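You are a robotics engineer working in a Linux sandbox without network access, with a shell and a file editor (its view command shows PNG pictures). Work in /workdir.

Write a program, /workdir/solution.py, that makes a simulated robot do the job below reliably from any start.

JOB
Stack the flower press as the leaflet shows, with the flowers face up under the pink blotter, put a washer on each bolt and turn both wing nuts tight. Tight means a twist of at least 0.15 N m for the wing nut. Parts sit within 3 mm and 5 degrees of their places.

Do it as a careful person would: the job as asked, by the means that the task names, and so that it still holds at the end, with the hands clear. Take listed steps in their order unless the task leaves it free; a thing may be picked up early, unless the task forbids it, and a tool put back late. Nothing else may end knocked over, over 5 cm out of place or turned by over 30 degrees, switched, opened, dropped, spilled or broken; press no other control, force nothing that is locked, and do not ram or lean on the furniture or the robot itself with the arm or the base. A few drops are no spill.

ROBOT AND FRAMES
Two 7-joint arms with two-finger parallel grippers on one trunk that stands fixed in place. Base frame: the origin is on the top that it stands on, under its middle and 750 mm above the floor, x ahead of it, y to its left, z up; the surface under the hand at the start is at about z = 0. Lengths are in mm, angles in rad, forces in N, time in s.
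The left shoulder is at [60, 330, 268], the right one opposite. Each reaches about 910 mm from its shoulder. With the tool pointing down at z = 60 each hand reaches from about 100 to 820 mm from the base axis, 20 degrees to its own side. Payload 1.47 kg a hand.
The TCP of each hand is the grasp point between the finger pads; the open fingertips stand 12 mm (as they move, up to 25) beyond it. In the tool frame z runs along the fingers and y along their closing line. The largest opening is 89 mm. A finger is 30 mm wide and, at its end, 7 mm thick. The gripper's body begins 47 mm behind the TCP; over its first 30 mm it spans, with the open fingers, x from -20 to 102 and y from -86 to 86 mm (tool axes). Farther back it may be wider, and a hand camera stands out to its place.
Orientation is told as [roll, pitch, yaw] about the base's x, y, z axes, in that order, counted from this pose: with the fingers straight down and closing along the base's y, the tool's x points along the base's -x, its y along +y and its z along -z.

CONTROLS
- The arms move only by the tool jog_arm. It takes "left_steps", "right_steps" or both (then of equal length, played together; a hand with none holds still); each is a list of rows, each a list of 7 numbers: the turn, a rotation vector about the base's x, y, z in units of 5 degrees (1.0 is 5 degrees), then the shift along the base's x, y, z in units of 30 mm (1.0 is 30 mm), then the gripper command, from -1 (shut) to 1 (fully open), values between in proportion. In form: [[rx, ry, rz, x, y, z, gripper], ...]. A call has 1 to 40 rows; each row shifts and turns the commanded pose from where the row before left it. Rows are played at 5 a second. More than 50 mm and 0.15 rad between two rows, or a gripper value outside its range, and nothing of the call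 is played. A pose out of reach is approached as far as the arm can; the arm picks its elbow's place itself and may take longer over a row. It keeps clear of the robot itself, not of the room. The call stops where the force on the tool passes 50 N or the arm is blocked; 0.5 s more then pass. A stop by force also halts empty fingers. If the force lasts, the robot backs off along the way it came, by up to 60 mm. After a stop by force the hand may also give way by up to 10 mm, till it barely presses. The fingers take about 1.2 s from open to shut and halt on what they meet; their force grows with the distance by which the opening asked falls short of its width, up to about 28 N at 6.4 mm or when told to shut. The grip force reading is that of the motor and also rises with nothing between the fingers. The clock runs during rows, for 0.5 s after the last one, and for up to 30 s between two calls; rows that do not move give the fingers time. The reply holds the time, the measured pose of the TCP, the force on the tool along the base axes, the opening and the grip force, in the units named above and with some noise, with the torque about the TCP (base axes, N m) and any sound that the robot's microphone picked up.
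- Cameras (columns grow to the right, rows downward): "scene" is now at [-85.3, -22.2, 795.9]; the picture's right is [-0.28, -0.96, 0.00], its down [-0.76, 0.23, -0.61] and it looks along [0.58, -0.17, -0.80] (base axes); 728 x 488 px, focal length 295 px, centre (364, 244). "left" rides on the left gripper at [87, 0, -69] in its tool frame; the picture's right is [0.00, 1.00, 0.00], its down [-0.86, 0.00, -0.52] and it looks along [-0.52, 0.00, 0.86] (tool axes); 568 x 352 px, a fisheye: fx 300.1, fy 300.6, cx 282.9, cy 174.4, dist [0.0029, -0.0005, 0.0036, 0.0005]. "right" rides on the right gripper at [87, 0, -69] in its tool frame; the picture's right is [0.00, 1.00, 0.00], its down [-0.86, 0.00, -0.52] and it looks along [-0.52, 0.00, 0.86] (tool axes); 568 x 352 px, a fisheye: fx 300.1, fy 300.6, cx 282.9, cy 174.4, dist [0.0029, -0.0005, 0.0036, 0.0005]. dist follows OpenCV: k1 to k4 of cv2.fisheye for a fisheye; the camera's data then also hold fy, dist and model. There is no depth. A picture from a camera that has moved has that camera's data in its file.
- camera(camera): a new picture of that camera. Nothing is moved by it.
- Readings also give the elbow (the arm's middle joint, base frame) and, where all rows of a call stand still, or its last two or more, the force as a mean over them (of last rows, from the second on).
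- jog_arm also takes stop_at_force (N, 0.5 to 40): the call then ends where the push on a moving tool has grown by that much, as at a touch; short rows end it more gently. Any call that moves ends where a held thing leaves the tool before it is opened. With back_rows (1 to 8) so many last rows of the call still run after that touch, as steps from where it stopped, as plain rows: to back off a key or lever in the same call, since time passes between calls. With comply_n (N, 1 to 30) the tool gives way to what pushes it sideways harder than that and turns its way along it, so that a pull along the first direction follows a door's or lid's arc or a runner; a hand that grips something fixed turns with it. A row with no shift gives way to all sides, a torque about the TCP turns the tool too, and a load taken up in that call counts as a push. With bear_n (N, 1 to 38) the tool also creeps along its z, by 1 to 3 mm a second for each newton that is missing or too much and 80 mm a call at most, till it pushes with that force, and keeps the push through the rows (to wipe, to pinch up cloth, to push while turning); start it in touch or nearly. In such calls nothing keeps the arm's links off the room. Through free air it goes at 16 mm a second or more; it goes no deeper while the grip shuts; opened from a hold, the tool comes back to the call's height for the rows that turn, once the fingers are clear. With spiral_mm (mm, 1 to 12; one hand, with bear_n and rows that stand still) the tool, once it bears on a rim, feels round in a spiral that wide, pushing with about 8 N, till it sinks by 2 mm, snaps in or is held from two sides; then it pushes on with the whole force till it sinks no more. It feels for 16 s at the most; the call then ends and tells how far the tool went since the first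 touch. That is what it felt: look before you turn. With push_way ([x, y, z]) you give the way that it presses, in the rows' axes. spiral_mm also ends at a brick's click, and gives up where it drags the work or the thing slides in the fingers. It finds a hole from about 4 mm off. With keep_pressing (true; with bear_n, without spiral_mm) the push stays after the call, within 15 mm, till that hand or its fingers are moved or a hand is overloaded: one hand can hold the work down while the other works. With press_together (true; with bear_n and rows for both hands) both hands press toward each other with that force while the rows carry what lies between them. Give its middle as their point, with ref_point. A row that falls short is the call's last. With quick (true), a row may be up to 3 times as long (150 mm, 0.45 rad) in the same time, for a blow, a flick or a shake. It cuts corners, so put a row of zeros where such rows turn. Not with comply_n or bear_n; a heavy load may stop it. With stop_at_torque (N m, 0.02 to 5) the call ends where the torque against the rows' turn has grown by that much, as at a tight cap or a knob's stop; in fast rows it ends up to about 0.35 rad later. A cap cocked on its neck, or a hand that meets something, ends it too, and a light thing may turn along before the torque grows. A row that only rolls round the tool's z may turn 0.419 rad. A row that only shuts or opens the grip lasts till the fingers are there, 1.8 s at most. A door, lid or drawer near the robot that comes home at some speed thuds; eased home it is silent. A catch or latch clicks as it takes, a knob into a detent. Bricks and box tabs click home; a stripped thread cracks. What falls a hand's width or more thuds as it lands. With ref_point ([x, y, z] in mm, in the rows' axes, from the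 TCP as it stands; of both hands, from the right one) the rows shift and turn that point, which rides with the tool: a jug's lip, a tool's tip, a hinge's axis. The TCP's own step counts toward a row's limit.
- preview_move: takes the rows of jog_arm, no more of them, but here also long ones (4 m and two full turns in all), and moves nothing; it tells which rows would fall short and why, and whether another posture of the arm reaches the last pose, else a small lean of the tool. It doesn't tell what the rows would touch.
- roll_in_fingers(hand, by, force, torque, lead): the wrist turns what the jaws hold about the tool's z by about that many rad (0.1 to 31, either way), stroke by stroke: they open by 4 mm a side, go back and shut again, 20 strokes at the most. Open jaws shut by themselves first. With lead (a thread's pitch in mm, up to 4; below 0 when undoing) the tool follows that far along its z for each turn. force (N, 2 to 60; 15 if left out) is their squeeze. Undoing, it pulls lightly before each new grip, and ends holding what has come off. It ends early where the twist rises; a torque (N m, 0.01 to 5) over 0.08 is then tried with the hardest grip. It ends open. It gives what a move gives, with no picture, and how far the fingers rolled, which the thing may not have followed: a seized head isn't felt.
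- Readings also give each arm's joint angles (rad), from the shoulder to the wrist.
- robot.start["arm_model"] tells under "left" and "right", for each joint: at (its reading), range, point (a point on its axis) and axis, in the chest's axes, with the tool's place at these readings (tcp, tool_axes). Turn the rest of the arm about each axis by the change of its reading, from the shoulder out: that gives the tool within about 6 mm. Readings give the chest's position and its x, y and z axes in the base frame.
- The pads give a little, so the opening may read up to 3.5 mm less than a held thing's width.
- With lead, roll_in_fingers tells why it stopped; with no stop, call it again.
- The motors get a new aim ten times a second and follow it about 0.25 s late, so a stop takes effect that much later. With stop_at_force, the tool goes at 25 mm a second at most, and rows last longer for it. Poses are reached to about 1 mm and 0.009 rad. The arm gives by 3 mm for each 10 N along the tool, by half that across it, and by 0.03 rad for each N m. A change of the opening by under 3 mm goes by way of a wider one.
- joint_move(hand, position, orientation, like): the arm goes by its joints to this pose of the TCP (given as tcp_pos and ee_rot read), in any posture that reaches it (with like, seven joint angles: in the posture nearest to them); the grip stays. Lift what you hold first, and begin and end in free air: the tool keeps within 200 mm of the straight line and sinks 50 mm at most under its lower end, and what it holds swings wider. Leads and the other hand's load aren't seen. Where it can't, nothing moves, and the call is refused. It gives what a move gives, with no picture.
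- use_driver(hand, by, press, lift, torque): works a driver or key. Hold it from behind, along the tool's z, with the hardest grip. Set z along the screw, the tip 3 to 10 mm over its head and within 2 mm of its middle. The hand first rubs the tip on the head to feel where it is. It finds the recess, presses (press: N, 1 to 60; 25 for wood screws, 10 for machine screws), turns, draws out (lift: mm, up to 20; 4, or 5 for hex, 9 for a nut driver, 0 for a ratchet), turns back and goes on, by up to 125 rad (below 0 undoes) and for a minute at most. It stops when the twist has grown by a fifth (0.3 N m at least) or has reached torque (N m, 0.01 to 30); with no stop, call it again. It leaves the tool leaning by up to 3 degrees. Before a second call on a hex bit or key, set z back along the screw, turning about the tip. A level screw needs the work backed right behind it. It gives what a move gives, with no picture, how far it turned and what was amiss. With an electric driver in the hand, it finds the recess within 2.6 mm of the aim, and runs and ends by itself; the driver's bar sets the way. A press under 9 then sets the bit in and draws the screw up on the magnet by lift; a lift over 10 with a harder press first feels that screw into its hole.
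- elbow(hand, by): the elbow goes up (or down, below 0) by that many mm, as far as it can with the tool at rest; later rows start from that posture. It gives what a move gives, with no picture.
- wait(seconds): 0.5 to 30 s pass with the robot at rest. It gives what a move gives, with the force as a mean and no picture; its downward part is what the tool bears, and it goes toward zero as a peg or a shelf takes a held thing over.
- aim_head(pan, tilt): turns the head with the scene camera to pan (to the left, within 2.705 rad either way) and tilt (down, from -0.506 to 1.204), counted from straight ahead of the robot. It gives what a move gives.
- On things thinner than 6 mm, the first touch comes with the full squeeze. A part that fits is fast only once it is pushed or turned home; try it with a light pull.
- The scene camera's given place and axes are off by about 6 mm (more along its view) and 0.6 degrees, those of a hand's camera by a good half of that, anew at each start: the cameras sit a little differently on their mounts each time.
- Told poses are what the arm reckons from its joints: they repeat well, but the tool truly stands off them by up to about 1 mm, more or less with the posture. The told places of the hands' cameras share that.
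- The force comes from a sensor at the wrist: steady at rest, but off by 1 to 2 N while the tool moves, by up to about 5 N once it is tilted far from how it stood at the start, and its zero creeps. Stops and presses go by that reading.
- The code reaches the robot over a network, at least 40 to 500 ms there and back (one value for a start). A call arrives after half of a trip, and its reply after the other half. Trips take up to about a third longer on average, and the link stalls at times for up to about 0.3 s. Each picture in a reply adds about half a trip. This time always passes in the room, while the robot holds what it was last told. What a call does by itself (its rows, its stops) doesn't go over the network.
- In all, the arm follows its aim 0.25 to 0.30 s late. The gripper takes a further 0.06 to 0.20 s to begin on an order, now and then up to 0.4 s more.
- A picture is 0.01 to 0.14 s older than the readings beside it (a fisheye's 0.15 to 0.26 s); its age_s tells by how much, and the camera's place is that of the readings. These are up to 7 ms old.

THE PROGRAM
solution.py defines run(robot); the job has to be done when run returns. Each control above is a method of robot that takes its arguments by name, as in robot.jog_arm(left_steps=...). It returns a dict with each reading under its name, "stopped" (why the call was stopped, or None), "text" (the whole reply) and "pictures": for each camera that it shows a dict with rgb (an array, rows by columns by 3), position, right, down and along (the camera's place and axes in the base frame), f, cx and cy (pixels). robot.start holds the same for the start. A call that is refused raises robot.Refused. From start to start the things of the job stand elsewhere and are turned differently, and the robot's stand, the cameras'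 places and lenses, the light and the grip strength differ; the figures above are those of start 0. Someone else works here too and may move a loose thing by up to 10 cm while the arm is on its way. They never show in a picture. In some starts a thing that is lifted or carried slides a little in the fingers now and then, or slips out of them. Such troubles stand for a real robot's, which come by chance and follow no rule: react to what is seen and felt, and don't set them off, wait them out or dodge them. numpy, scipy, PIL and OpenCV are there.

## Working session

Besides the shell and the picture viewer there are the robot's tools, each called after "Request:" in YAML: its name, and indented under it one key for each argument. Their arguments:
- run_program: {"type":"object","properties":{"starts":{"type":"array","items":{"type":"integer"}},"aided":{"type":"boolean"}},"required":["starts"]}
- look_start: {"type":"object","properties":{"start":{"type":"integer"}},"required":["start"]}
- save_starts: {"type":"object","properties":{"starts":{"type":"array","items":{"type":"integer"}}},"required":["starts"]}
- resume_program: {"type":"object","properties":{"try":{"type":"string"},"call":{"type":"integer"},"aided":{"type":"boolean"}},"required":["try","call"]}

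Start 0 reads:
time_s: 0.0
left_tcp_pos: [474.2, 328.5, 261.3]
left_ee_rot: [0.0, 0.0, 0.0]
left_ft_force: [0.0, 0.0, 0.0]
left_torque: [0.0, 0.0, 0.0]
left_width: 89.0
left_grip_force: 0.0
left_joint angles: [1.351, -0.581, -1.114, 2.133, -0.532, 1.328, -2.69]
left_elbow: [75.0, 479.0, 526.2]
right_tcp_pos: [549.5, -329.9, 261.0]
right_ee_rot: [0.0, 0.0, 0.0]
right_ft_force: [0.0, 0.0, 0.0]
right_torque: [0.0, 0.0, 0.0]
right_width: 89.0
right_grip_force: 0.2
right_joint angles: [-1.344, 0.552, 1.62, 1.861, -0.567, 1.351, -2.719]
right_elbow: [145.2, -465.9, 518.9]
chest position: [-0.2, -0.0, 268.1]
chest axes: [[1.0, 0.0, 0.0], [0.0, 1.0, 0.0], [0.0, 0.0, 1.0]]
head pan, tilt: [-0.29, 0.92]
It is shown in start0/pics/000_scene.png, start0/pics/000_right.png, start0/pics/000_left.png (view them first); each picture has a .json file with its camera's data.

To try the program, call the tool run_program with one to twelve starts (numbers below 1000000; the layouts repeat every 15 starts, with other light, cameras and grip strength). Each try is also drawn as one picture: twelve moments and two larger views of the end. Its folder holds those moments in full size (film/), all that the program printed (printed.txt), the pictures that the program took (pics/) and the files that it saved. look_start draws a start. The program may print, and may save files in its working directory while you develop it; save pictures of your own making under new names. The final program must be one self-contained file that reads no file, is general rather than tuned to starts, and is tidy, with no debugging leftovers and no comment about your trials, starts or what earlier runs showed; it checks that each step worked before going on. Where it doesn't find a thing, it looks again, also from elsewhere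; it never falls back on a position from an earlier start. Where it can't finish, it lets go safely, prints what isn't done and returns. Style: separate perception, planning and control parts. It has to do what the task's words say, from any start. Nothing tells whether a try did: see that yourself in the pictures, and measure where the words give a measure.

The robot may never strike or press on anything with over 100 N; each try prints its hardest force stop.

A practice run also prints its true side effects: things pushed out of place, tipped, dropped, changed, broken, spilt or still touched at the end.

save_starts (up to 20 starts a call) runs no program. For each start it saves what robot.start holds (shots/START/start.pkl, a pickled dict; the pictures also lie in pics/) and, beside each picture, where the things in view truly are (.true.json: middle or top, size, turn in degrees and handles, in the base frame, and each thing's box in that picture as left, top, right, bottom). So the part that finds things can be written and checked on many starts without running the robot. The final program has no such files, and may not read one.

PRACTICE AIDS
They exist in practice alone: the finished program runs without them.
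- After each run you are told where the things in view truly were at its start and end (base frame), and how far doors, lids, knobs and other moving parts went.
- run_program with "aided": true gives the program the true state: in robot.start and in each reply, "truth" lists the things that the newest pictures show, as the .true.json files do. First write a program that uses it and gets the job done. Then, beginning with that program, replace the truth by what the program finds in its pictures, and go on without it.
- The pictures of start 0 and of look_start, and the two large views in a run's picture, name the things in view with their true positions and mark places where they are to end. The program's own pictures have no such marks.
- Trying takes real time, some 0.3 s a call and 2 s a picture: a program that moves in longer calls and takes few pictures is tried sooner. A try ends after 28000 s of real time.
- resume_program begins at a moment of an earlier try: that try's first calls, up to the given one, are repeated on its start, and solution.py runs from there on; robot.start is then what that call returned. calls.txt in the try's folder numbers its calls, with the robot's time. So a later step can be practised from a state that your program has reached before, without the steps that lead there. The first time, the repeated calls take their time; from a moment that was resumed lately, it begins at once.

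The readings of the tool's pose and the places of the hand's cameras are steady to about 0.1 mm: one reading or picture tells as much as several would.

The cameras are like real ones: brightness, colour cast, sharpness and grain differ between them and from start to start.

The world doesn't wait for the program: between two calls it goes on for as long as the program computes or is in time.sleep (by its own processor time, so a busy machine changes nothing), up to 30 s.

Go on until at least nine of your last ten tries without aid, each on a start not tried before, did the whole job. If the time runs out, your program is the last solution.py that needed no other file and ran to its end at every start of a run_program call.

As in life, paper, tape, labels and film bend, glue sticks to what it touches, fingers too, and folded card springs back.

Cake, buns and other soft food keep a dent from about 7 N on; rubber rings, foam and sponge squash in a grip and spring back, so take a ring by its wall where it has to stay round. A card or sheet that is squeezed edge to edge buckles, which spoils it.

```bash
cd /workdir; ls -laR . | head -50; cat start0/pics/*.json; nproc; free -g; python3 -c "import cv2, scipy, numpy; print(cv2.__version__, scipy.__version__, numpy.__version__)"; python3 --version
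```

```text
.:
total 16
drwxr-xr-x  4 agent agent 4096 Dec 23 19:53 .
drwxr-xr-x 22 root  root  4096 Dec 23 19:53 ..
drwxr-xr-x  2 agent agent 4096 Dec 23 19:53 pics
drwxr-xr-x  3 agent agent 4096 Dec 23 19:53 start0

./pics:
total 8
drwxr-xr-x 2 agent agent 4096 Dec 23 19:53 .
drwxr-xr-x 4 agent agent 4096 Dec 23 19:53 ..

./start0:
total 12
drwxr-xr-x 3 agent agent 4096 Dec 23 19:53 .
drwxr-xr-x 4 agent agent 4096 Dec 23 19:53 ..
drwxr-xr-x 2 agent agent 4096 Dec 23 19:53 pics

./start0/pics:
total 1072
drwxr-xr-x 2 agent agent   4096 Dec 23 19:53 .
drwxr-xr-x 3 agent agent   4096 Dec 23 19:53 ..
-rw-r--r-- 1 agent agent    269 Jan  1  1970 000_left.json
-rw-r--r-- 1 agent agent 280666 Jan  1  1970 000_left.png
-rw-r--r-- 1 agent agent    269 Jan  1  1970 000_right.json
-rw-r--r-- 1 agent agent 256956 Jan  1  1970 000_right.png
-rw-r--r-- 1 agent agent    194 Jan  1  1970 000_scene.json
-rw-r--r-- 1 agent agent 534754 Jan  1  1970 000_scene.png
{"position": [387.0, 328.4, 330.0], "right": [-0.0025, 1.0, -0.0001], "down": [0.8551, 0.0022, 0.5185], "along": [0.5185, 0.0013, -0.8551], "f": 300.1, "cx": 282.9, "cy": 174.4, "fy": 300.6, "dist": [0.0029, -0.0005, 0.0036, 0.0005], "model": "fisheye", "age_s": 0.196}{"position": [462.6, -329.4, 330.4], "right": [-0.0024, 1.0, 0.0006], "down": [0.8549, 0.0017, 0.5188], "along": [0.5188, 0.0018, -0.8549], "f": 300.1, "cx": 282.9, "cy": 174.4, "fy": 300.6, "dist": [0.0029, -0.0005, 0.0036, 0.0005], "model": "fisheye", "age_s": 0.162}{"position": [-85.3, -22.2, 795.9], "right": [-0.285, -0.9585, 0.0], "down": [-0.7621, 0.2266, -0.6066], "along": [0.5814, -0.1728, -0.795], "f": 294.9, "cx": 364.0, "cy": 244.0, "age_s": 0.037}2
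               total        used        free      shared  buff/cache   available
Mem:               3           0           3           0           0           3
Swap:              0           0           0
4.12.0 1.16.1 2.3.5
Python 3.13.15
```

View /workdir/start0/pics/000_scene.png

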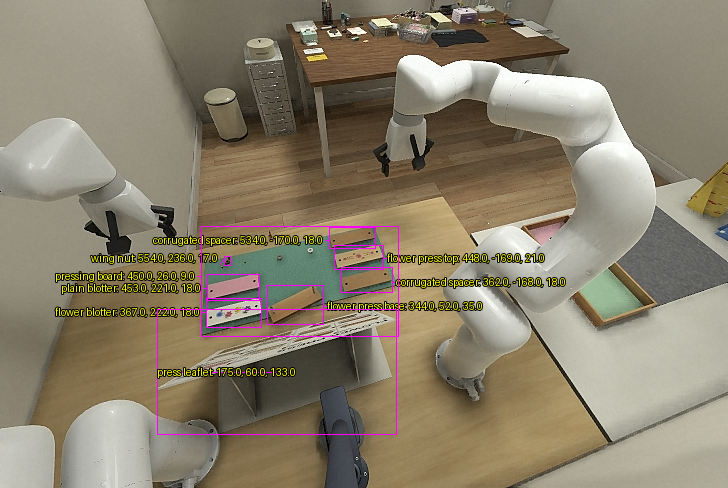

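View /workdir/start0/pics/000_right.png

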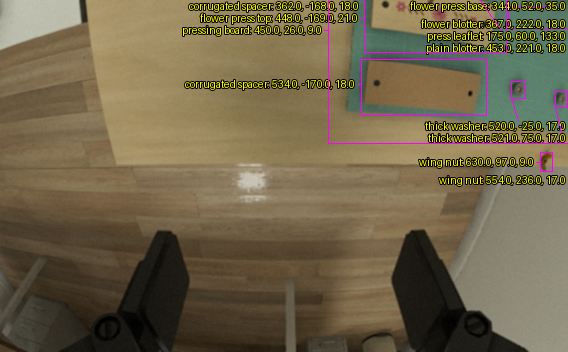

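View /workdir/start0/pics/000_left.png

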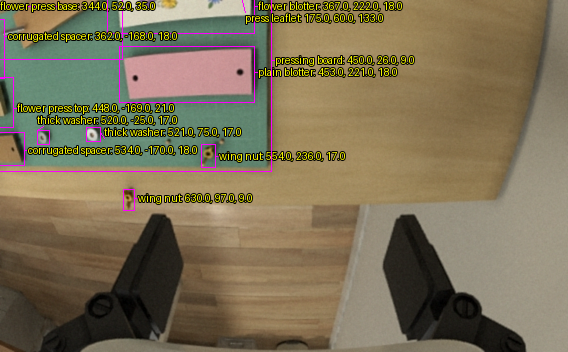

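Request:
save_starts:
  starts: [0,1,2,3,4,5,6,7,8,9,10,11,12,13,14]

```text
shots/0: start.pkl, pics/000_scene.true.json, pics/000_right.true.json, pics/000_left.true.json
shots/1: start.pkl, pics/000_scene.true.json, pics/000_right.true.json, pics/000_left.true.json
shots/2: start.pkl, pics/000_scene.true.json, pics/000_right.true.json, pics/000_left.true.json
shots/3: start.pkl, pics/000_scene.true.json, pics/000_right.true.json, pics/000_left.true.json
shots/4: start.pkl, pics/000_scene.true.json, pics/000_right.true.json, pics/000_left.true.json
shots/5: start.pkl, pics/000_scene.true.json, pics/000_right.true.json, pics/000_left.true.json
shots/6: start.pkl, pics/000_scene.true.json, pics/000_right.true.json, pics/000_left.true.json
shots/7: start.pkl, pics/000_scene.true.json, pics/000_right.true.json, pics/000_left.true.json
shots/8: start.pkl, pics/000_scene.true.json, pics/000_right.true.json, pics/000_left.true.json
shots/9: start.pkl, pics/000_scene.true.json, pics/000_right.true.json, pics/000_left.true.json
shots/10: start.pkl, pics/000_scene.true.json, pics/000_right.true.json, pics/000_left.true.json
shots/11: start.pkl, pics/000_scene.true.json, pics/000_right.true.json, pics/000_left.true.json
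shots/12: start.pkl, pics/000_scene.true.json, pics/000_right.true.json, pics/000_left.true.json
shots/13: start.pkl, pics/000_scene.true.json, pics/000_right.true.json, pics/000_left.true.json
shots/14: start.pkl, pics/000_scene.true.json, pics/000_right.true.json, pics/000_left.true.json
```

Request:
look_start:
  start: 1

```text
time_s: 0.0
left_tcp_pos: [410.4, 213.6, 304.2]
left_ee_rot: [0.0, 0.0, -0.002]
left_ft_force: [0.0, 0.0, 0.0]
left_torque: [0.0, 0.0, 0.0]
left_width: 88.8
left_grip_force: 0.1
left_joint angles: [0.658, -0.391, -0.281, 2.19, -0.108, 1.328, -2.719]
left_elbow: [18.0, 381.1, 558.0]
right_tcp_pos: [373.6, -116.5, 330.5]
right_ee_rot: [0.0, 0.0, 0.0]
right_ft_force: [0.0, 0.0, 0.0]
right_torque: [0.0, 0.0, 0.0]
right_width: 88.8
right_grip_force: 0.1
right_joint angles: [0.826, -0.344, -0.19, 2.086, -0.065, 1.396, -2.484]
right_elbow: [33.2, -374.0, 561.0]
chest position: [-0.0, -0.1, 268.0]
chest axes: [[1.0, -0.0002, 0.0], [0.0002, 1.0, 0.0], [0.0, 0.0, 1.0]]
head pan, tilt: [0.164, 0.977]
pictures: runs/002_start1/pics/000_scene.png, runs/002_start1/pics/000_right.png, runs/002_start1/pics/000_left.png
```

```bash
cd /workdir; ls -R shots/0 runs; cat shots/0/pics/000_scene.true.json; echo; python3 -c "
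import pickle
d=pickle.load(open('shots/0/start.pkl','rb'))
for k,v in d.items():
    if k=='pictures':
        for c,p in v.items(): print(c,{a:(b if a!='rgb' else b.shape) for a,b in p.items()})
    else: print(k,v)
"
```

```text
runs:
002_start1

runs/002_start1:
pics

runs/002_start1/pics:
000_left.json
000_left.png
000_right.json
000_right.png
000_scene.json
000_scene.png

shots/0:
pics
start.pkl

shots/0/pics:
000_left.json
000_left.png
000_left.true.json
000_right.json
000_right.png
000_right.true.json
000_scene.json
000_scene.png
000_scene.true.json
{"time_s": 0.0, "things": [{"name": "flower press base", "centre": [344.0, 52.0, 35.0], "size": [150.0, 52.0, 54.0], "yaw": -76.0, "tilt": 0, "foot_top_z": [8.0, 62.0], "box": [267, 285, 323, 324]}, {"name": "corrugated spacer", "centre": [534.0, -170.0, 18.0], "size": [148.0, 50.0, 4.0], "yaw": 89.0, "tilt": 0, "foot_top_z": [16.0, 20.0], "box": [329, 227, 375, 248]}, {"name": "flower blotter", "centre": [367.0, 222.0, 18.0], "size": [148.0, 50.0, 4.0], "yaw": 89.0, "tilt": 0, "foot_top_z": [16.0, 20.0], "box": [206, 298, 261, 327]}, {"name": "plain blotter", "centre": [453.0, 221.0, 18.0], "size": [148.0, 50.0, 4.0], "yaw": 89.0, "tilt": 0, "foot_top_z": [16.0, 20.0], "box": [207, 274, 259, 300]}, {"name": "corrugated spacer", "centre": [362.0, -168.0, 18.0], "size": [148.0, 50.0, 4.0], "yaw": 89.0, "tilt": 0, "foot_top_z": [16.0, 20.0], "box": [341, 267, 392, 292]}, {"name": "flower press top", "centre": [448.0, -169.0, 21.0], "size": [150.0, 52.0, 9.0], "yaw": 89.0, "tilt": 0, "foot_top_z": [16.0, 25.0], "box": [334, 245, 383, 269]}, {"name": "thick washer", "centre": [520.0, -25.0, 17.0], "size": [18.0, 18.0, 4.0], "yaw": 89.0, "tilt": 0, "foot_top_z": [15.0, 19.0]}, {"name": "thick washer", "centre": [521.0, 75.0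, 17.0], "size": [18.0, 18.0, 4.0], "yaw": 89.0, "tilt": 0, "foot_top_z": [15.0, 19.0]}, {"name": "wing nut", "centre": [554.0, 236.0, 17.0], "size": [32.0, 12.0, 17.0], "yaw": -30.0, "tilt": 0, "foot_top_z": [8.0, 25.0], "box": [224, 256, 230, 265]}, {"name": "wing nut", "centre": [630.0, 97.0, 9.0], "size": [32.0, 12.0, 17.0], "yaw": 175.0, "tilt": 0, "foot_top_z": [0.0, 17.0]}, {"name": "pressing board", "centre": [450.0, 26.0, 9.0], "size": [570.0, 250.0, 18.0], "yaw": 89.0, "tilt": 0, "foot_top_z": [0.0, 18.0], "box": [201, 226, 398, 336]}, {"name": "press leaflet", "centre": [175.0, 60.0, 133.0], "size": [420.0, 193.0, 265.0], "yaw": 90.0, "tilt": 0, "foot_top_z": [0.0, 265.0], "box": [157, 309, 396, 434]}]}
stopped None
text time_s: 0.0
left_tcp_pos: [474.2, 328.5, 261.3]
left_ee_rot: [0.0, 0.0, 0.0]
left_ft_force: [0.0, 0.0, 0.0]
left_torque: [0.0, 0.0, 0.0]
left_width: 89.0
left_grip_force: 0.0
left_joint angles: [1.351, -0.581, -1.114, 2.133, -0.532, 1.328, -2.69]
left_elbow: [75.0, 479.0, 526.2]
right_tcp_pos: [549.5, -329.9, 261.0]
right_ee_rot: [0.0, 0.0, 0.0]
right_ft_force: [0.0, 0.0, 0.0]
right_torque: [0.0, 0.0, 0.0]
right_width: 89.0
right_grip_force: 0.2
right_joint angles: [-1.344, 0.552, 1.62, 1.861, -0.567, 1.351, -2.719]
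right_elbow: [145.2, -465.9, 518.9]
chest position: [-0.2, -0.0, 268.1]
chest axes: [[1.0, 0.0, 0.0], [0.0, 1.0, 0.0], [0.0, 0.0, 1.0]]
head pan, tilt: [-0.29, 0.92]
time_s 0.0
left_tcp_pos [474.2, 328.5, 261.3]
left_ee_rot [0.0, 0.0, 0.0]
left_ft_force [0.0, 0.0, 0.0]
left_torque [0.0, 0.0, 0.0]
left_width 89.0
left_grip_force 0.0
left_joint angles [1.351, -0.581, -1.114, 2.133, -0.532, 1.328, -2.69]
left_elbow [75.0, 479.0, 526.2]
right_tcp_pos [549.5, -329.9, 261.0]
right_ee_rot [0.0, 0.0, 0.0]
right_ft_force [0.0, 0.0, 0.0]
right_torque [0.0, 0.0, 0.0]
right_width 89.0
right_grip_force 0.2
right_joint angles [-1.344, 0.552, 1.62, 1.861, -0.567, 1.351, -2.719]
right_elbow [145.2, -465.9, 518.9]
chest position [-0.2, -0.0, 268.1]
chest axes [[1.0, 0.0, 0.0], [0.0, 1.0, 0.0], [0.0, 0.0, 1.0]]
head pan, tilt [-0.29, 0.92]
scene {'position': array([-85.3, -22.2, 795.9]), 'right': array([-0.285 , -0.9585,  0.    ]), 'down': array([-0.7621,  0.2266, -0.6066]), 'along': array([ 0.5814, -0.1728, -0.795 ]), 'f': 294.9, 'cx': 364.0, 'cy': 244.0, 'age_s': 0.037, 'rgb': (488, 728, 3)}
right {'position': array([ 462.6, -329.4,  330.4]), 'right': array([-2.4e-03,  1.0e+00,  6.0e-04]), 'down': array([0.8549, 0.0017, 0.5188]), 'along': array([ 0.5188,  0.0018, -0.8549]), 'f': 300.1, 'cx': 282.9, 'cy': 174.4, 'fy': 300.6, 'dist': array([ 0.0029, -0.0005,  0.0036,  0.0005]), 'model': 'fisheye', 'age_s': 0.162, 'rgb': (352, 568, 3)}
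left {'position': array([387. , 328.4, 330. ]), 'right': array([-2.5e-03,  1.0e+00, -1.0e-04]), 'down': array([0.8551, 0.0022, 0.5185]), 'along': array([ 0.5185,  0.0013, -0.8551]), 'f': 300.1, 'cx': 282.9, 'cy': 174.4, 'fy': 300.6, 'dist': array([ 0.0029, -0.0005,  0.0036,  0.0005]), 'model': 'fisheye', 'age_s': 0.196, 'rgb': (352, 568, 3)}
arm_model {'left': {'at': [1.35036, -0.58189, -1.11439, 2.13297, -0.5332, 1.32785, -2.68973], 'range': [[-3.05433, 3.05433], [-2.02458, 2.05949], [-3.05433, 3.05433], [-0.05236, 3.15905], [-3.05433, 3.05433], [-1.65806, 3.10669], [-3.05433, 3.05433]], 'point': [[60.0, 330.0, 0.0], [60.0, 330.0, 0.0], [24.8, 487.1, 244.8], [75.0, 478.6, 257.5], [405.7, 361.9, 240.0], [405.7, 361.9, 240.0], [474.1, 328.7, 143.0]], 'axis': [[0.0, 0.0, -1.0], [0.9758, 0.2187, 0.0], [0.1202, -0.5363, -0.8354], [0.2661, 0.8281, -0.4933], [-0.8733, 0.4238, 0.2403], [0.4365, 0.8997, 0.0], [-0.0002, 0.0001, 1.0]], 'slides': [False, False, False, False, False, False, False], 'tcp': [474.2, 328.7, -6.8], 'tool_axes': [[-1.0, 0.0, -0.0002], [0.0, 1.0, -0.0001], [0.0002, -0.0001, -1.0]]}, 'right': {'at': [-1.34425, 0.5524, 1.61984, 1.86, -0.56671, 1.35054, -2.7194], 'range': [[-3.05433, 3.05433], [-2.02458, 2.05949], [-3.05433, 3.05433], [-0.05236, 3.15905], [-3.05433, 3.05433], [-1.65806, 3.10669], [-3.05433, 3.05433]], 'point': [[60.0, -330.0, 0.0], [60.0, -330.0, 0.0], [94.5, -479.8, 249.5], [145.1, -465.9, 250.8], [480.1, -361.1, 239.9], [480.1, -361.1, 239.9], [549.4, -329.9, 142.9]], 'axis': [[0.0, 0.0, 1.0], [0.9745, 0.2245, 0.0], [0.1178, -0.5113, 0.8513], [-0.2388, 0.8175, 0.524], [0.8902, 0.3998, -0.2182], [-0.4097, 0.9122, 0.0001], [0.0002, 0.0003, -1.0]], 'slides': [False, False, False, False, False, False, False], 'tcp': [549.5, -329.9, -6.9], 'tool_axes':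 [[-1.0, 0.0001, -0.0002], [0.0001, 1.0, 0.0003], [0.0002, 0.0003, -1.0]]}}
```

View /workdir/runs/002_start1/pics/000_scene.png

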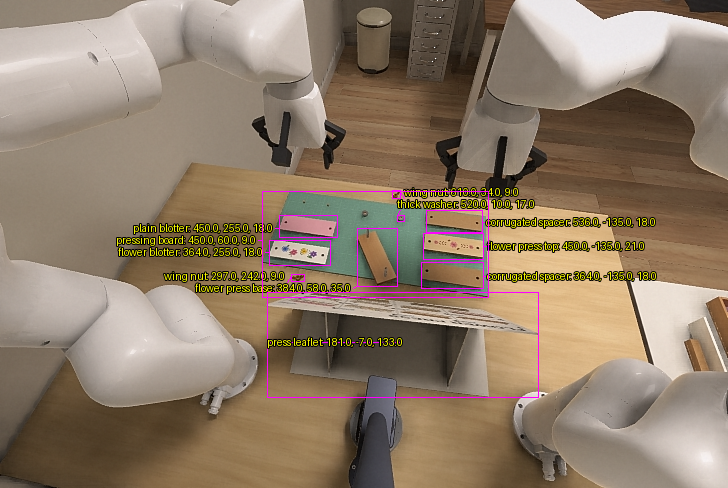

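View /workdir/runs/002_start1/pics/000_left.png

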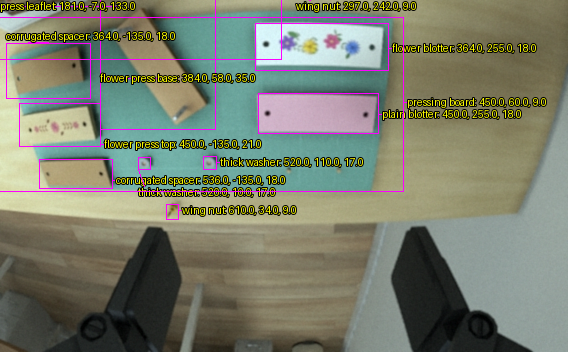

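```bash
cd /workdir; python3 -c "
import json,pickle
for s in range(15):
    seen={}
    for c in ['scene','left','right']:
        d=json.load(open(f'shots/{s}/pics/000_{c}.true.json'))
        for t in d['things']:
            seen[(t['name'],tuple(t['centre']))]=t
    st=pickle.load(open(f'shots/{s}/start.pkl','rb'))
    print('==',s, st['left_tcp_pos'],st['right_tcp_pos'],st['head pan, tilt'], st['pictures']['scene']['position'],st['pictures']['scene']['f'],st['pictures']['left']['f'], st['chest position'])
    for k,t in sorted(seen.items()):
        print('  ',t['name'],t['centre'],t['size'],t['yaw'],t['tilt'],t['foot_top_z'],{a:b for a,b in t.items() if a not in ('name','centre','size','yaw','tilt','foot_top_z','box')} or '')
"
python3 -c "
from PIL import Image
W=Image.new('RGB',(728*3,488*3))
for k in range(2):
  W=Image.new('RGB',(728*3,488*3))
  for i in range(9):
    s=k*9+i
    if s<15: W.paste(Image.open(f'shots/{s}/pics/000_scene.png'),((i%3)*728,(i//3)*488))
  W.save(f'pics/all{k}.png')
"
```

```text
== 0 [474.2, 328.5, 261.3] [549.5, -329.9, 261.0] [-0.29, 0.92] [-85.3 -22.2 795.9] 294.9 300.1 [-0.2, -0.0, 268.1]
   corrugated spacer [362.0, -168.0, 18.0] [148.0, 50.0, 4.0] 89.0 0 [16.0, 20.0] 
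   corrugated spacer [534.0, -170.0, 18.0] [148.0, 50.0, 4.0] 89.0 0 [16.0, 20.0] 
   flower blotter [367.0, 222.0, 18.0] [148.0, 50.0, 4.0] 89.0 0 [16.0, 20.0] 
   flower press base [344.0, 52.0, 35.0] [150.0, 52.0, 54.0] -76.0 0 [8.0, 62.0] 
   flower press top [448.0, -169.0, 21.0] [150.0, 52.0, 9.0] 89.0 0 [16.0, 25.0] 
   plain blotter [453.0, 221.0, 18.0] [148.0, 50.0, 4.0] 89.0 0 [16.0, 20.0] 
   press leaflet [175.0, 60.0, 133.0] [420.0, 193.0, 265.0] 90.0 0 [0.0, 265.0] 
   pressing board [450.0, 26.0, 9.0] [570.0, 250.0, 18.0] 89.0 0 [0.0, 18.0] 
   thick washer [520.0, -25.0, 17.0] [18.0, 18.0, 4.0] 89.0 0 [15.0, 19.0] 
   thick washer [521.0, 75.0, 17.0] [18.0, 18.0, 4.0] 89.0 0 [15.0, 19.0] 
   wing nut [554.0, 236.0, 17.0] [32.0, 12.0, 17.0] -30.0 0 [8.0, 25.0] 
   wing nut [630.0, 97.0, 9.0] [32.0, 12.0, 17.0] 175.0 0 [0.0, 17.0] 
== 1 [410.4, 213.6, 304.2] [373.6, -116.5, 330.5] [0.164, 0.977] [-86.7  12.1 791.5] 350.2 300.1 [-0.0, -0.1, 268.0]
   corrugated spacer [364.0, -135.0, 18.0] [148.0, 50.0, 4.0] 90.0 0 [16.0, 20.0] 
   corrugated spacer [536.0, -135.0, 18.0] [148.0, 50.0, 4.0] 90.0 0 [16.0, 20.0] 
   flower blotter [364.0, 255.0, 18.0] [148.0, 50.0, 4.0] 90.0 0 [16.0, 20.0] 
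   flower press base [384.0, 58.0, 35.0] [150.0, 52.0, 54.0] -150.0 0 [8.0, 62.0] 
   flower press top [450.0, -135.0, 21.0] [150.0, 52.0, 9.0] 90.0 0 [16.0, 25.0] 
   plain blotter [450.0, 255.0, 18.0] [148.0, 50.0, 4.0] 90.0 0 [16.0, 20.0] 
   press leaflet [181.0, -7.0, 133.0] [420.0, 193.0, 265.0] 93.0 0 [0.0, 265.0] 
   pressing board [450.0, 60.0, 9.0] [570.0, 250.0, 18.0] 90.0 0 [0.0, 18.0] 
   thick washer [520.0, 10.0, 17.0] [18.0, 18.0, 4.0] 90.0 0 [15.0, 19.0] 
   thick washer [520.0, 110.0, 17.0] [18.0, 18.0, 4.0] 90.0 0 [15.0, 19.0] 
   wing nut [297.0, 242.0, 9.0] [32.0, 12.0, 17.0] -71.0 0 [0.0, 17.0] 
   wing nut [610.0, 34.0, 9.0] [32.0, 12.0, 17.0] 139.0 0 [0.0, 17.0] 
== 2 [476.9, 119.9, 258.9] [421.6, -190.8, 312.5] [-0.056, 0.967] [-85.1  -4.2 792.3] 324.1 300.1 [0.0, 0.0, 267.9]
   corrugated spacer [392.0, -241.0, 18.0] [148.0, 50.0, 4.0] 93.0 0 [16.0, 20.0] 
   corrugated spacer [564.0, -231.0, 18.0] [148.0, 50.0, 4.0] 93.0 0 [16.0, 20.0] 
   flower blotter [369.0, 148.0, 18.0] [148.0, 50.0, 4.0] 93.0 0 [16.0, 20.0] 
   flower press base [412.0, -13.0, 35.0] [150.0, 52.0, 54.0] 20.0 0 [8.0, 62.0] 
   flower press top [478.0, -236.0, 21.0] [150.0, 52.0, 9.0] 93.0 0 [16.0, 25.0] 
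   plain blotter [455.0, 153.0, 18.0] [148.0, 50.0, 4.0] 93.0 0 [16.0, 20.0] 
   press leaflet [188.0, -28.0, 133.0] [420.0, 193.0, 265.0] 89.0 0 [0.0, 265.0] 
   pressing board [466.0, -42.0, 9.0] [570.0, 250.0, 18.0] 93.0 0 [0.0, 18.0] 
   thick washer [533.0, 13.0, 17.0] [18.0, 18.0, 4.0] 93.0 0 [15.0, 19.0] 
   thick washer [539.0, -87.0, 17.0] [18.0, 18.0, 4.0] 93.0 0 [15.0, 19.0] 
   wing nut [552.0, -48.0, 17.0] [32.0, 12.0, 17.0] 35.0 0 [8.0, 25.0] 
   wing nut [592.0, 111.0, 10.0] [32.0, 12.0, 17.0] -151.0 29 [-6.0, 26.0] 
== 3 [436.7, 153.5, 290.5] [378.6, -266.9, 313.0] [-0.068, 0.977] [-85.9  -5.  791.5] 284.7 300.1 [0.1, 0.0, 268.0]
   corrugated spacer [364.0, -235.0, 18.0] [148.0, 50.0, 4.0] 90.0 0 [16.0, 20.0] 
   corrugated spacer [536.0, -235.0, 18.0] [148.0, 50.0, 4.0] 90.0 0 [16.0, 20.0] 
   flower blotter [364.0, 155.0, 18.0] [148.0, 50.0, 4.0] 90.0 0 [16.0, 20.0] 
   flower press base [374.0, -75.0, 35.0] [150.0, 52.0, 54.0] -28.0 0 [8.0, 62.0] 
   flower press top [450.0, -235.0, 21.0] [150.0, 52.0, 9.0] 90.0 0 [16.0, 25.0] 
   plain blotter [450.0, 155.0, 18.0] [148.0, 50.0, 4.0] 90.0 0 [16.0, 20.0] 
   press leaflet [179.0, 41.0, 133.0] [420.0, 193.0, 265.0] 90.0 0 [0.0, 265.0] 
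   pressing board [450.0, -40.0, 9.0] [570.0, 250.0, 18.0] 90.0 0 [0.0, 18.0] 
   thick washer [520.0, -90.0, 17.0] [18.0, 18.0, 4.0] 90.0 0 [15.0, 19.0] 
   thick washer [520.0, 10.0, 17.0] [18.0, 18.0, 4.0] 90.0 0 [15.0, 19.0] 
   wing nut [357.0, 32.0, 17.0] [32.0, 12.0, 17.0] -84.0 0 [8.0, 25.0] 
   wing nut [605.0, 15.0, 9.0] [32.0, 12.0, 17.0] 111.0 0 [0.0, 17.0] 
== 4 [413.7, 208.0, 306.1] [420.2, -194.4, 249.7] [-0.173, 0.967] [-86.1 -12.9 792.3] 294.8 300.1 [-0.1, 0.2, 267.8]
   corrugated spacer [364.0, -285.0, 18.0] [148.0, 50.0, 4.0] 90.0 0 [16.0, 20.0] 
   corrugated spacer [536.0, -285.0, 18.0] [148.0, 50.0, 4.0] 90.0 0 [16.0, 20.0] 
   flower blotter [364.0, 105.0, 18.0] [148.0, 50.0, 4.0] 90.0 0 [16.0, 20.0] 
   flower press base [595.0, 139.0, 32.0] [150.0, 52.0, 54.0] 82.0 7 [-1.0, 64.0] 
   flower press top [450.0, -285.0, 21.0] [150.0, 52.0, 9.0] 90.0 0 [16.0, 25.0] 
   plain blotter [450.0, 105.0, 18.0] [148.0, 50.0, 4.0] 90.0 0 [16.0, 20.0] 
   press leaflet [204.0, 16.0, 133.0] [420.0, 193.0, 265.0] 88.0 0 [0.0, 265.0] 
   pressing board [450.0, -90.0, 9.0] [570.0, 250.0, 18.0] 90.0 0 [0.0, 18.0] 
   thick washer [520.0, -140.0, 17.0] [18.0, 18.0, 4.0] 90.0 0 [15.0, 19.0] 
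   thick washer [520.0, -40.0, 17.0] [18.0, 18.0, 4.0] 90.0 0 [15.0, 19.0] 
   wing nut [465.0, -107.0, 17.0] [32.0, 12.0, 17.0] 147.0 0 [8.0, 25.0] 
   wing nut [613.0, -14.0, 9.0] [32.0, 12.0, 17.0] -57.0 0 [0.0, 17.0] 
== 5 [378.4, 101.6, 357.0] [408.2, -218.0, 314.4] [-0.119, 0.962] [-85.2  -8.9 792.7] 299.8 300.1 [-0.1, 0.1, 268.1]
   corrugated spacer [364.0, -235.0, 18.0] [148.0, 50.0, 4.0] 90.0 0 [16.0, 20.0] 
   corrugated spacer [536.0, -235.0, 18.0] [148.0, 50.0, 4.0] 90.0 0 [16.0, 20.0] 
   flower blotter [364.0, 155.0, 18.0] [148.0, 50.0, 4.0] 90.0 0 [16.0, 20.0] 
   flower press base [349.0, -12.0, 35.0] [150.0, 52.0, 54.0] -76.0 0 [8.0, 62.0] 
   flower press top [450.0, -235.0, 21.0] [150.0, 52.0, 9.0] 90.0 0 [16.0, 25.0] 
   plain blotter [450.0, 155.0, 18.0] [148.0, 50.0, 4.0] 90.0 0 [16.0, 20.0] 
   press leaflet [184.0, -4.0, 133.0] [420.0, 193.0, 265.0] 88.0 0 [0.0, 265.0] 
   pressing board [450.0, -40.0, 9.0] [570.0, 250.0, 18.0] 90.0 0 [0.0, 18.0] 
   thick washer [520.0, -90.0, 17.0] [18.0, 18.0, 4.0] 90.0 0 [15.0, 19.0] 
   thick washer [520.0, 10.0, 17.0] [18.0, 18.0, 4.0] 90.0 0 [15.0, 19.0] 
   wing nut [564.0, -51.0, 17.0] [32.0, 12.0, 17.0] 122.0 0 [8.0, 25.0] 
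   wing nut [623.0, -137.0, 9.0] [32.0, 12.0, 17.0] 140.0 0 [0.0, 17.0] 
== 6 [361.8, 148.1, 330.3] [404.5, -226.1, 310.5] [-0.051, 0.969] [-85.2  -3.8 792.1] 301.0 300.1 [-0.1, 0.0, 268.0]
   corrugated spacer [364.0, -234.0, 18.0] [148.0, 50.0, 4.0] 89.0 0 [16.0, 20.0] 
   corrugated spacer [536.0, -237.0, 18.0] [148.0, 50.0, 4.0] 89.0 0 [16.0, 20.0] 
   flower blotter [372.0, 156.0, 18.0] [148.0, 50.0, 4.0] 89.0 0 [16.0, 20.0] 
   flower press base [393.0, -18.0, 35.0] [150.0, 52.0, 54.0] -3.0 0 [8.0, 62.0] 
   flower press top [450.0, -235.0, 21.0] [150.0, 52.0, 9.0] 89.0 0 [16.0, 25.0] 
   plain blotter [458.0, 154.0, 18.0] [148.0, 50.0, 4.0] 89.0 0 [16.0, 20.0] 
   press leaflet [181.0, 0.0, 133.0] [420.0, 193.0, 265.0] 88.0 0 [0.0, 265.0] 
   pressing board [454.0, -41.0, 9.0] [570.0, 250.0, 18.0] 89.0 0 [0.0, 18.0] 
   thick washer [523.0, -92.0, 17.0] [18.0, 18.0, 4.0] 89.0 0 [15.0, 19.0] 
   thick washer [525.0, 8.0, 17.0] [18.0, 18.0, 4.0] 89.0 0 [15.0, 19.0] 
   wing nut [548.0, 171.0, 17.0] [32.0, 12.0, 17.0] 73.0 0 [8.0, 25.0] 
   wing nut [621.0, 71.0, 9.0] [32.0, 12.0, 17.0] 86.0 0 [0.0, 17.0] 
== 7 [464.1, 173.5, 255.9] [330.7, -209.4, 355.4] [0.049, 1.009] [-87.9   3.5 789.2] 351.8 300.1 [-0.1, -0.1, 268.2]
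   corrugated spacer [364.0, -235.0, 18.0] [148.0, 50.0, 4.0] 90.0 0 [16.0, 20.0] 
   corrugated spacer [536.0, -235.0, 18.0] [148.0, 50.0, 4.0] 90.0 0 [16.0, 20.0] 
   flower blotter [364.0, 155.0, 18.0] [148.0, 50.0, 4.0] 90.0 0 [16.0, 20.0] 
   flower press base [360.0, -115.0, 34.0] [150.0, 52.0, 54.0] -4.0 1 [5.0, 62.0] 
   flower press top [450.0, -235.0, 21.0] [150.0, 52.0, 9.0] 90.0 0 [16.0, 25.0] 
   plain blotter [450.0, 155.0, 18.0] [148.0, 50.0, 4.0] 90.0 0 [16.0, 20.0] 
   press leaflet [175.0, -40.0, 133.0] [420.0, 193.0, 265.0] 90.0 0 [0.0, 265.0] 
   pressing board [450.0, -40.0, 9.0] [570.0, 250.0, 18.0] 90.0 0 [0.0, 18.0] 
   thick washer [520.0, -90.0, 17.0] [18.0, 18.0, 4.0] 90.0 0 [15.0, 19.0] 
   thick washer [520.0, 10.0, 17.0] [18.0, 18.0, 4.0] 90.0 0 [15.0, 19.0] 
   wing nut [528.0, 70.0, 17.0] [32.0, 12.0, 17.0] 73.0 0 [8.0, 25.0] 
   wing nut [560.0, -120.0, 17.0] [32.0, 12.0, 17.0] -70.0 0 [8.0, 25.0] 
== 8 [371.3, 327.2, 358.5] [507.5, -3.9, 303.2] [0.159, 1.002] [-88.2  11.5 789.8] 315.2 300.1 [-0.0, 0.1, 268.0]
   corrugated spacer [372.0, -125.0, 18.0] [148.0, 50.0, 4.0] 90.0 0 [16.0, 20.0] 
   corrugated spacer [544.0, -126.0, 18.0] [148.0, 50.0, 4.0] 90.0 0 [16.0, 20.0] 
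   flower blotter [373.0, 265.0, 18.0] [148.0, 50.0, 4.0] 90.0 0 [16.0, 20.0] 
   flower press base [425.0, 122.0, 35.0] [150.0, 52.0, 54.0] -168.0 0 [8.0, 62.0] 
   flower press top [458.0, -126.0, 21.0] [150.0, 52.0, 9.0] 90.0 0 [16.0, 25.0] 
   plain blotter [459.0, 264.0, 18.0] [148.0, 50.0, 4.0] 90.0 0 [16.0, 20.0] 
   press leaflet [189.0, 6.0, 133.0] [420.0, 193.0, 265.0] 93.0 0 [0.0, 265.0] 
   pressing board [458.0, 69.0, 9.0] [570.0, 250.0, 18.0] 90.0 0 [0.0, 18.0] 
   thick washer [528.0, 19.0, 17.0] [18.0, 18.0, 4.0] 90.0 0 [15.0, 19.0] 
   thick washer [528.0, 119.0, 17.0] [18.0, 18.0, 4.0] 90.0 0 [15.0, 19.0] 
   wing nut [265.0, 345.0, 9.0] [32.0, 12.0, 17.0] -117.0 0 [0.0, 17.0] 
   wing nut [516.0, 208.0, 17.0] [32.0, 12.0, 17.0] 127.0 0 [8.0, 25.0] 
== 9 [394.9, 242.1, 350.9] [444.6, -128.1, 291.2] [0.23, 0.984] [-88.   16.9 791.1] 284.2 300.1 [0.1, -0.0, 267.9]
   corrugated spacer [364.0, -135.0, 18.0] [148.0, 50.0, 4.0] 90.0 0 [16.0, 20.0] 
   corrugated spacer [536.0, -135.0, 18.0] [148.0, 50.0, 4.0] 90.0 0 [16.0, 20.0] 
   flower blotter [364.0, 255.0, 18.0] [148.0, 50.0, 4.0] 90.0 0 [16.0, 20.0] 
   flower press base [404.0, 18.0, 35.0] [150.0, 52.0, 54.0] 175.0 0 [8.0, 62.0] 
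   flower press top [450.0, -135.0, 21.0] [150.0, 52.0, 9.0] 90.0 0 [16.0, 25.0] 
   plain blotter [450.0, 255.0, 18.0] [148.0, 50.0, 4.0] 90.0 0 [16.0, 20.0] 
   press leaflet [189.0, -34.0, 133.0] [420.0, 193.0, 265.0] 89.0 0 [0.0, 265.0] 
   pressing board [450.0, 60.0, 9.0] [570.0, 250.0, 18.0] 90.0 0 [0.0, 18.0] 
   thick washer [520.0, 10.0, 17.0] [18.0, 18.0, 4.0] 90.0 0 [15.0, 19.0] 
   thick washer [520.0, 110.0, 17.0] [18.0, 18.0, 4.0] 90.0 0 [15.0, 19.0] 
   wing nut [613.0, 363.0, 9.0] [32.0, 12.0, 17.0] -128.0 0 [0.0, 17.0] 
   wing nut [618.0, 157.0, 9.0] [32.0, 12.0, 17.0] 157.0 0 [0.0, 17.0] 
== 10 [387.1, 253.2, 288.5] [433.6, -329.3, 289.1] [0.148, 0.983] [-86.9  11.  791.1] 361.3 300.1 [-0.0, 0.2, 268.2]
   corrugated spacer [390.0, -114.0, 18.0] [148.0, 50.0, 4.0] 92.0 0 [16.0, 20.0] 
   corrugated spacer [562.0, -107.0, 18.0] [148.0, 50.0, 4.0] 92.0 0 [16.0, 20.0] 
   flower blotter [374.0, 276.0, 18.0] [148.0, 50.0, 4.0] 92.0 0 [16.0, 20.0] 
   flower press base [427.0, 49.0, 35.0] [150.0, 52.0, 54.0] 11.0 0 [8.0, 62.0] 
   flower press top [476.0, -110.0, 21.0] [150.0, 52.0, 9.0] 92.0 0 [16.0, 25.0] 
   plain blotter [460.0, 279.0, 18.0] [148.0, 50.0, 4.0] 92.0 0 [16.0, 20.0] 
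   press leaflet [173.0, 23.0, 133.0] [420.0, 193.0, 265.0] 92.0 0 [0.0, 265.0] 
   pressing board [468.0, 84.0, 9.0] [570.0, 250.0, 18.0] 92.0 0 [0.0, 18.0] 
   thick washer [536.0, 137.0, 17.0] [18.0, 18.0, 4.0] 92.0 0 [15.0, 19.0] 
   thick washer [540.0, 37.0, 17.0] [18.0, 18.0, 4.0] 92.0 0 [15.0, 19.0] 
   wing nut [306.0, 44.0, 9.0] [32.0, 12.0, 17.0] 73.0 0 [0.0, 17.0] 
   wing nut [380.0, 142.0, 17.0] [32.0, 12.0, 17.0] -29.0 0 [8.0, 25.0] 
== 11 [381.4, 87.9, 341.1] [411.0, -212.7, 300.0] [-0.14, 0.963] [-85.5 -10.5 792.6] 316.0 300.1 [0.1, 0.1, 268.1]
   corrugated spacer [398.0, -265.0, 18.0] [148.0, 50.0, 4.0] 95.0 0 [16.0, 20.0] 
   corrugated spacer [570.0, -251.0, 18.0] [148.0, 50.0, 4.0] 95.0 0 [16.0, 20.0] 
   flower blotter [366.0, 124.0, 18.0] [148.0, 50.0, 4.0] 95.0 0 [16.0, 20.0] 
   flower press base [485.0, -90.0, 35.0] [150.0, 52.0, 54.0] -80.0 0 [8.0, 62.0] 
   flower press top [484.0, -258.0, 21.0] [150.0, 52.0, 9.0] 95.0 0 [16.0, 25.0] 
   plain blotter [452.0, 131.0, 18.0] [148.0, 50.0, 4.0] 95.0 0 [16.0, 20.0] 
   press leaflet [182.0, -42.0, 133.0] [420.0, 193.0, 265.0] 95.0 0 [0.0, 265.0] 
   pressing board [468.0, -63.0, 9.0] [570.0, 250.0, 18.0] 95.0 0 [0.0, 18.0] 
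   thick washer [533.0, -8.0, 17.0] [18.0, 18.0, 4.0] 95.0 0 [15.0, 19.0] 
   thick washer [542.0, -107.0, 17.0] [18.0, 18.0, 4.0] 95.0 0 [15.0, 19.0] 
   wing nut [513.0, 221.0, 17.0] [32.0, 12.0, 17.0] 163.0 0 [8.0, 25.0] 
   wing nut [583.0, 31.0, 17.0] [32.0, 12.0, 17.0] 175.0 0 [8.0, 25.0] 
== 12 [410.8, 341.1, 283.4] [385.9, -66.2, 316.8] [0.03, 0.983] [-86.1   2.3 791.1] 281.3 300.1 [0.1, 0.0, 268.0]
   corrugated spacer [394.0, -98.0, 18.0] [148.0, 50.0, 4.0] 94.0 0 [16.0, 20.0] 
   corrugated spacer [566.0, -87.0, 18.0] [148.0, 50.0, 4.0] 94.0 0 [16.0, 20.0] 
   flower blotter [370.0, 291.0, 18.0] [148.0, 50.0, 4.0] 94.0 0 [16.0, 20.0] 
   flower press base [414.0, 131.0, 35.0] [150.0, 52.0, 54.0] 52.0 0 [8.0, 62.0] 
   flower press top [480.0, -93.0, 21.0] [150.0, 52.0, 9.0] 94.0 0 [16.0, 25.0] 
   plain blotter [456.0, 297.0, 18.0] [148.0, 50.0, 4.0] 94.0 0 [16.0, 20.0] 
   press leaflet [179.0, -1.0, 133.0] [420.0, 193.0, 265.0] 93.0 0 [0.0, 265.0] 
   pressing board [468.0, 102.0, 9.0] [570.0, 250.0, 18.0] 94.0 0 [0.0, 18.0] 
   thick washer [535.0, 156.0, 17.0] [18.0, 18.0, 4.0] 94.0 0 [15.0, 19.0] 
   thick washer [541.0, 56.0, 17.0] [18.0, 18.0, 4.0] 94.0 0 [15.0, 19.0] 
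   wing nut [496.0, 15.0, 17.0] [32.0, 12.0, 17.0] 82.0 0 [8.0, 25.0] 
   wing nut [565.0, 268.0, 17.0] [32.0, 12.0, 17.0] 57.0 0 [8.0, 25.0] 
== 13 [430.7, 170.2, 272.2] [360.1, -154.0, 338.6] [0.143, 1.005] [-88.2  10.3 789.4] 290.7 300.1 [-0.2, -0.1, 268.0]
   corrugated spacer [364.0, -185.0, 18.0] [148.0, 50.0, 4.0] 90.0 0 [16.0, 20.0] 
   corrugated spacer [536.0, -185.0, 18.0] [148.0, 50.0, 4.0] 90.0 0 [16.0, 20.0] 
   flower blotter [364.0, 205.0, 18.0] [148.0, 50.0, 4.0] 90.0 0 [16.0, 20.0] 
   flower press base [415.0, 10.0, 35.0] [150.0, 52.0, 54.0] 90.0 0 [8.0, 62.0] 
   flower press top [450.0, -185.0, 21.0] [150.0, 52.0, 9.0] 90.0 0 [16.0, 25.0] 
   plain blotter [450.0, 205.0, 18.0] [148.0, 50.0, 4.0] 90.0 0 [16.0, 20.0] 
   press leaflet [178.0, -7.0, 133.0] [420.0, 193.0, 265.0] 89.0 0 [0.0, 265.0] 
   pressing board [450.0, 10.0, 9.0] [570.0, 250.0, 18.0] 90.0 0 [0.0, 18.0] 
   thick washer [520.0, -40.0, 17.0] [18.0, 18.0, 4.0] 90.0 0 [15.0, 19.0] 
   thick washer [520.0, 60.0, 17.0] [18.0, 18.0, 4.0] 90.0 0 [15.0, 19.0] 
   wing nut [317.0, 17.0, 12.0] [32.0, 12.0, 17.0] -155.0 51 [-7.0, 31.0] 
   wing nut [474.0, 60.0, 17.0] [32.0, 12.0, 17.0] -133.0 0 [8.0, 25.0] 
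== 14 [373.9, 116.0, 310.1] [363.1, -286.5, 318.6] [-0.127, 0.955] [-81.8 -10.  789.2] 326.8 300.1 [0.0, -0.2, 268.1]
   corrugated spacer [365.0, -288.0, 18.0] [148.0, 50.0, 4.0] 90.0 0 [16.0, 20.0] 
   corrugated spacer [537.0, -287.0, 18.0] [148.0, 50.0, 4.0] 90.0 0 [16.0, 20.0] 
   flower blotter [363.0, 102.0, 18.0] [148.0, 50.0, 4.0] 90.0 0 [16.0, 20.0] 
   flower press base [385.0, -104.0, 35.0] [150.0, 52.0, 54.0] 100.0 0 [8.0, 62.0] 
   flower press top [451.0, -287.0, 21.0] [150.0, 52.0, 9.0] 90.0 0 [16.0, 25.0] 
   plain blotter [449.0, 103.0, 18.0] [148.0, 50.0, 4.0] 90.0 0 [16.0, 20.0] 
   press leaflet [204.0, -47.0, 133.0] [420.0, 193.0, 265.0] 92.0 0 [0.0, 265.0] 
   pressing board [450.0, -92.0, 9.0] [570.0, 250.0, 18.0] 90.0 0 [0.0, 18.0] 
   thick washer [520.0, -42.0, 17.0] [18.0, 18.0, 4.0] 90.0 0 [15.0, 19.0] 
   thick washer [521.0, -142.0, 17.0] [18.0, 18.0, 4.0] 90.0 0 [15.0, 19.0] 
   wing nut [488.0, 237.0, 9.0] [32.0, 12.0, 17.0] 105.0 0 [0.0, 17.0] 
   wing nut [611.0, 34.0, 9.0] [32.0, 12.0, 17.0] 18.0 0 [0.0, 17.0] 
```

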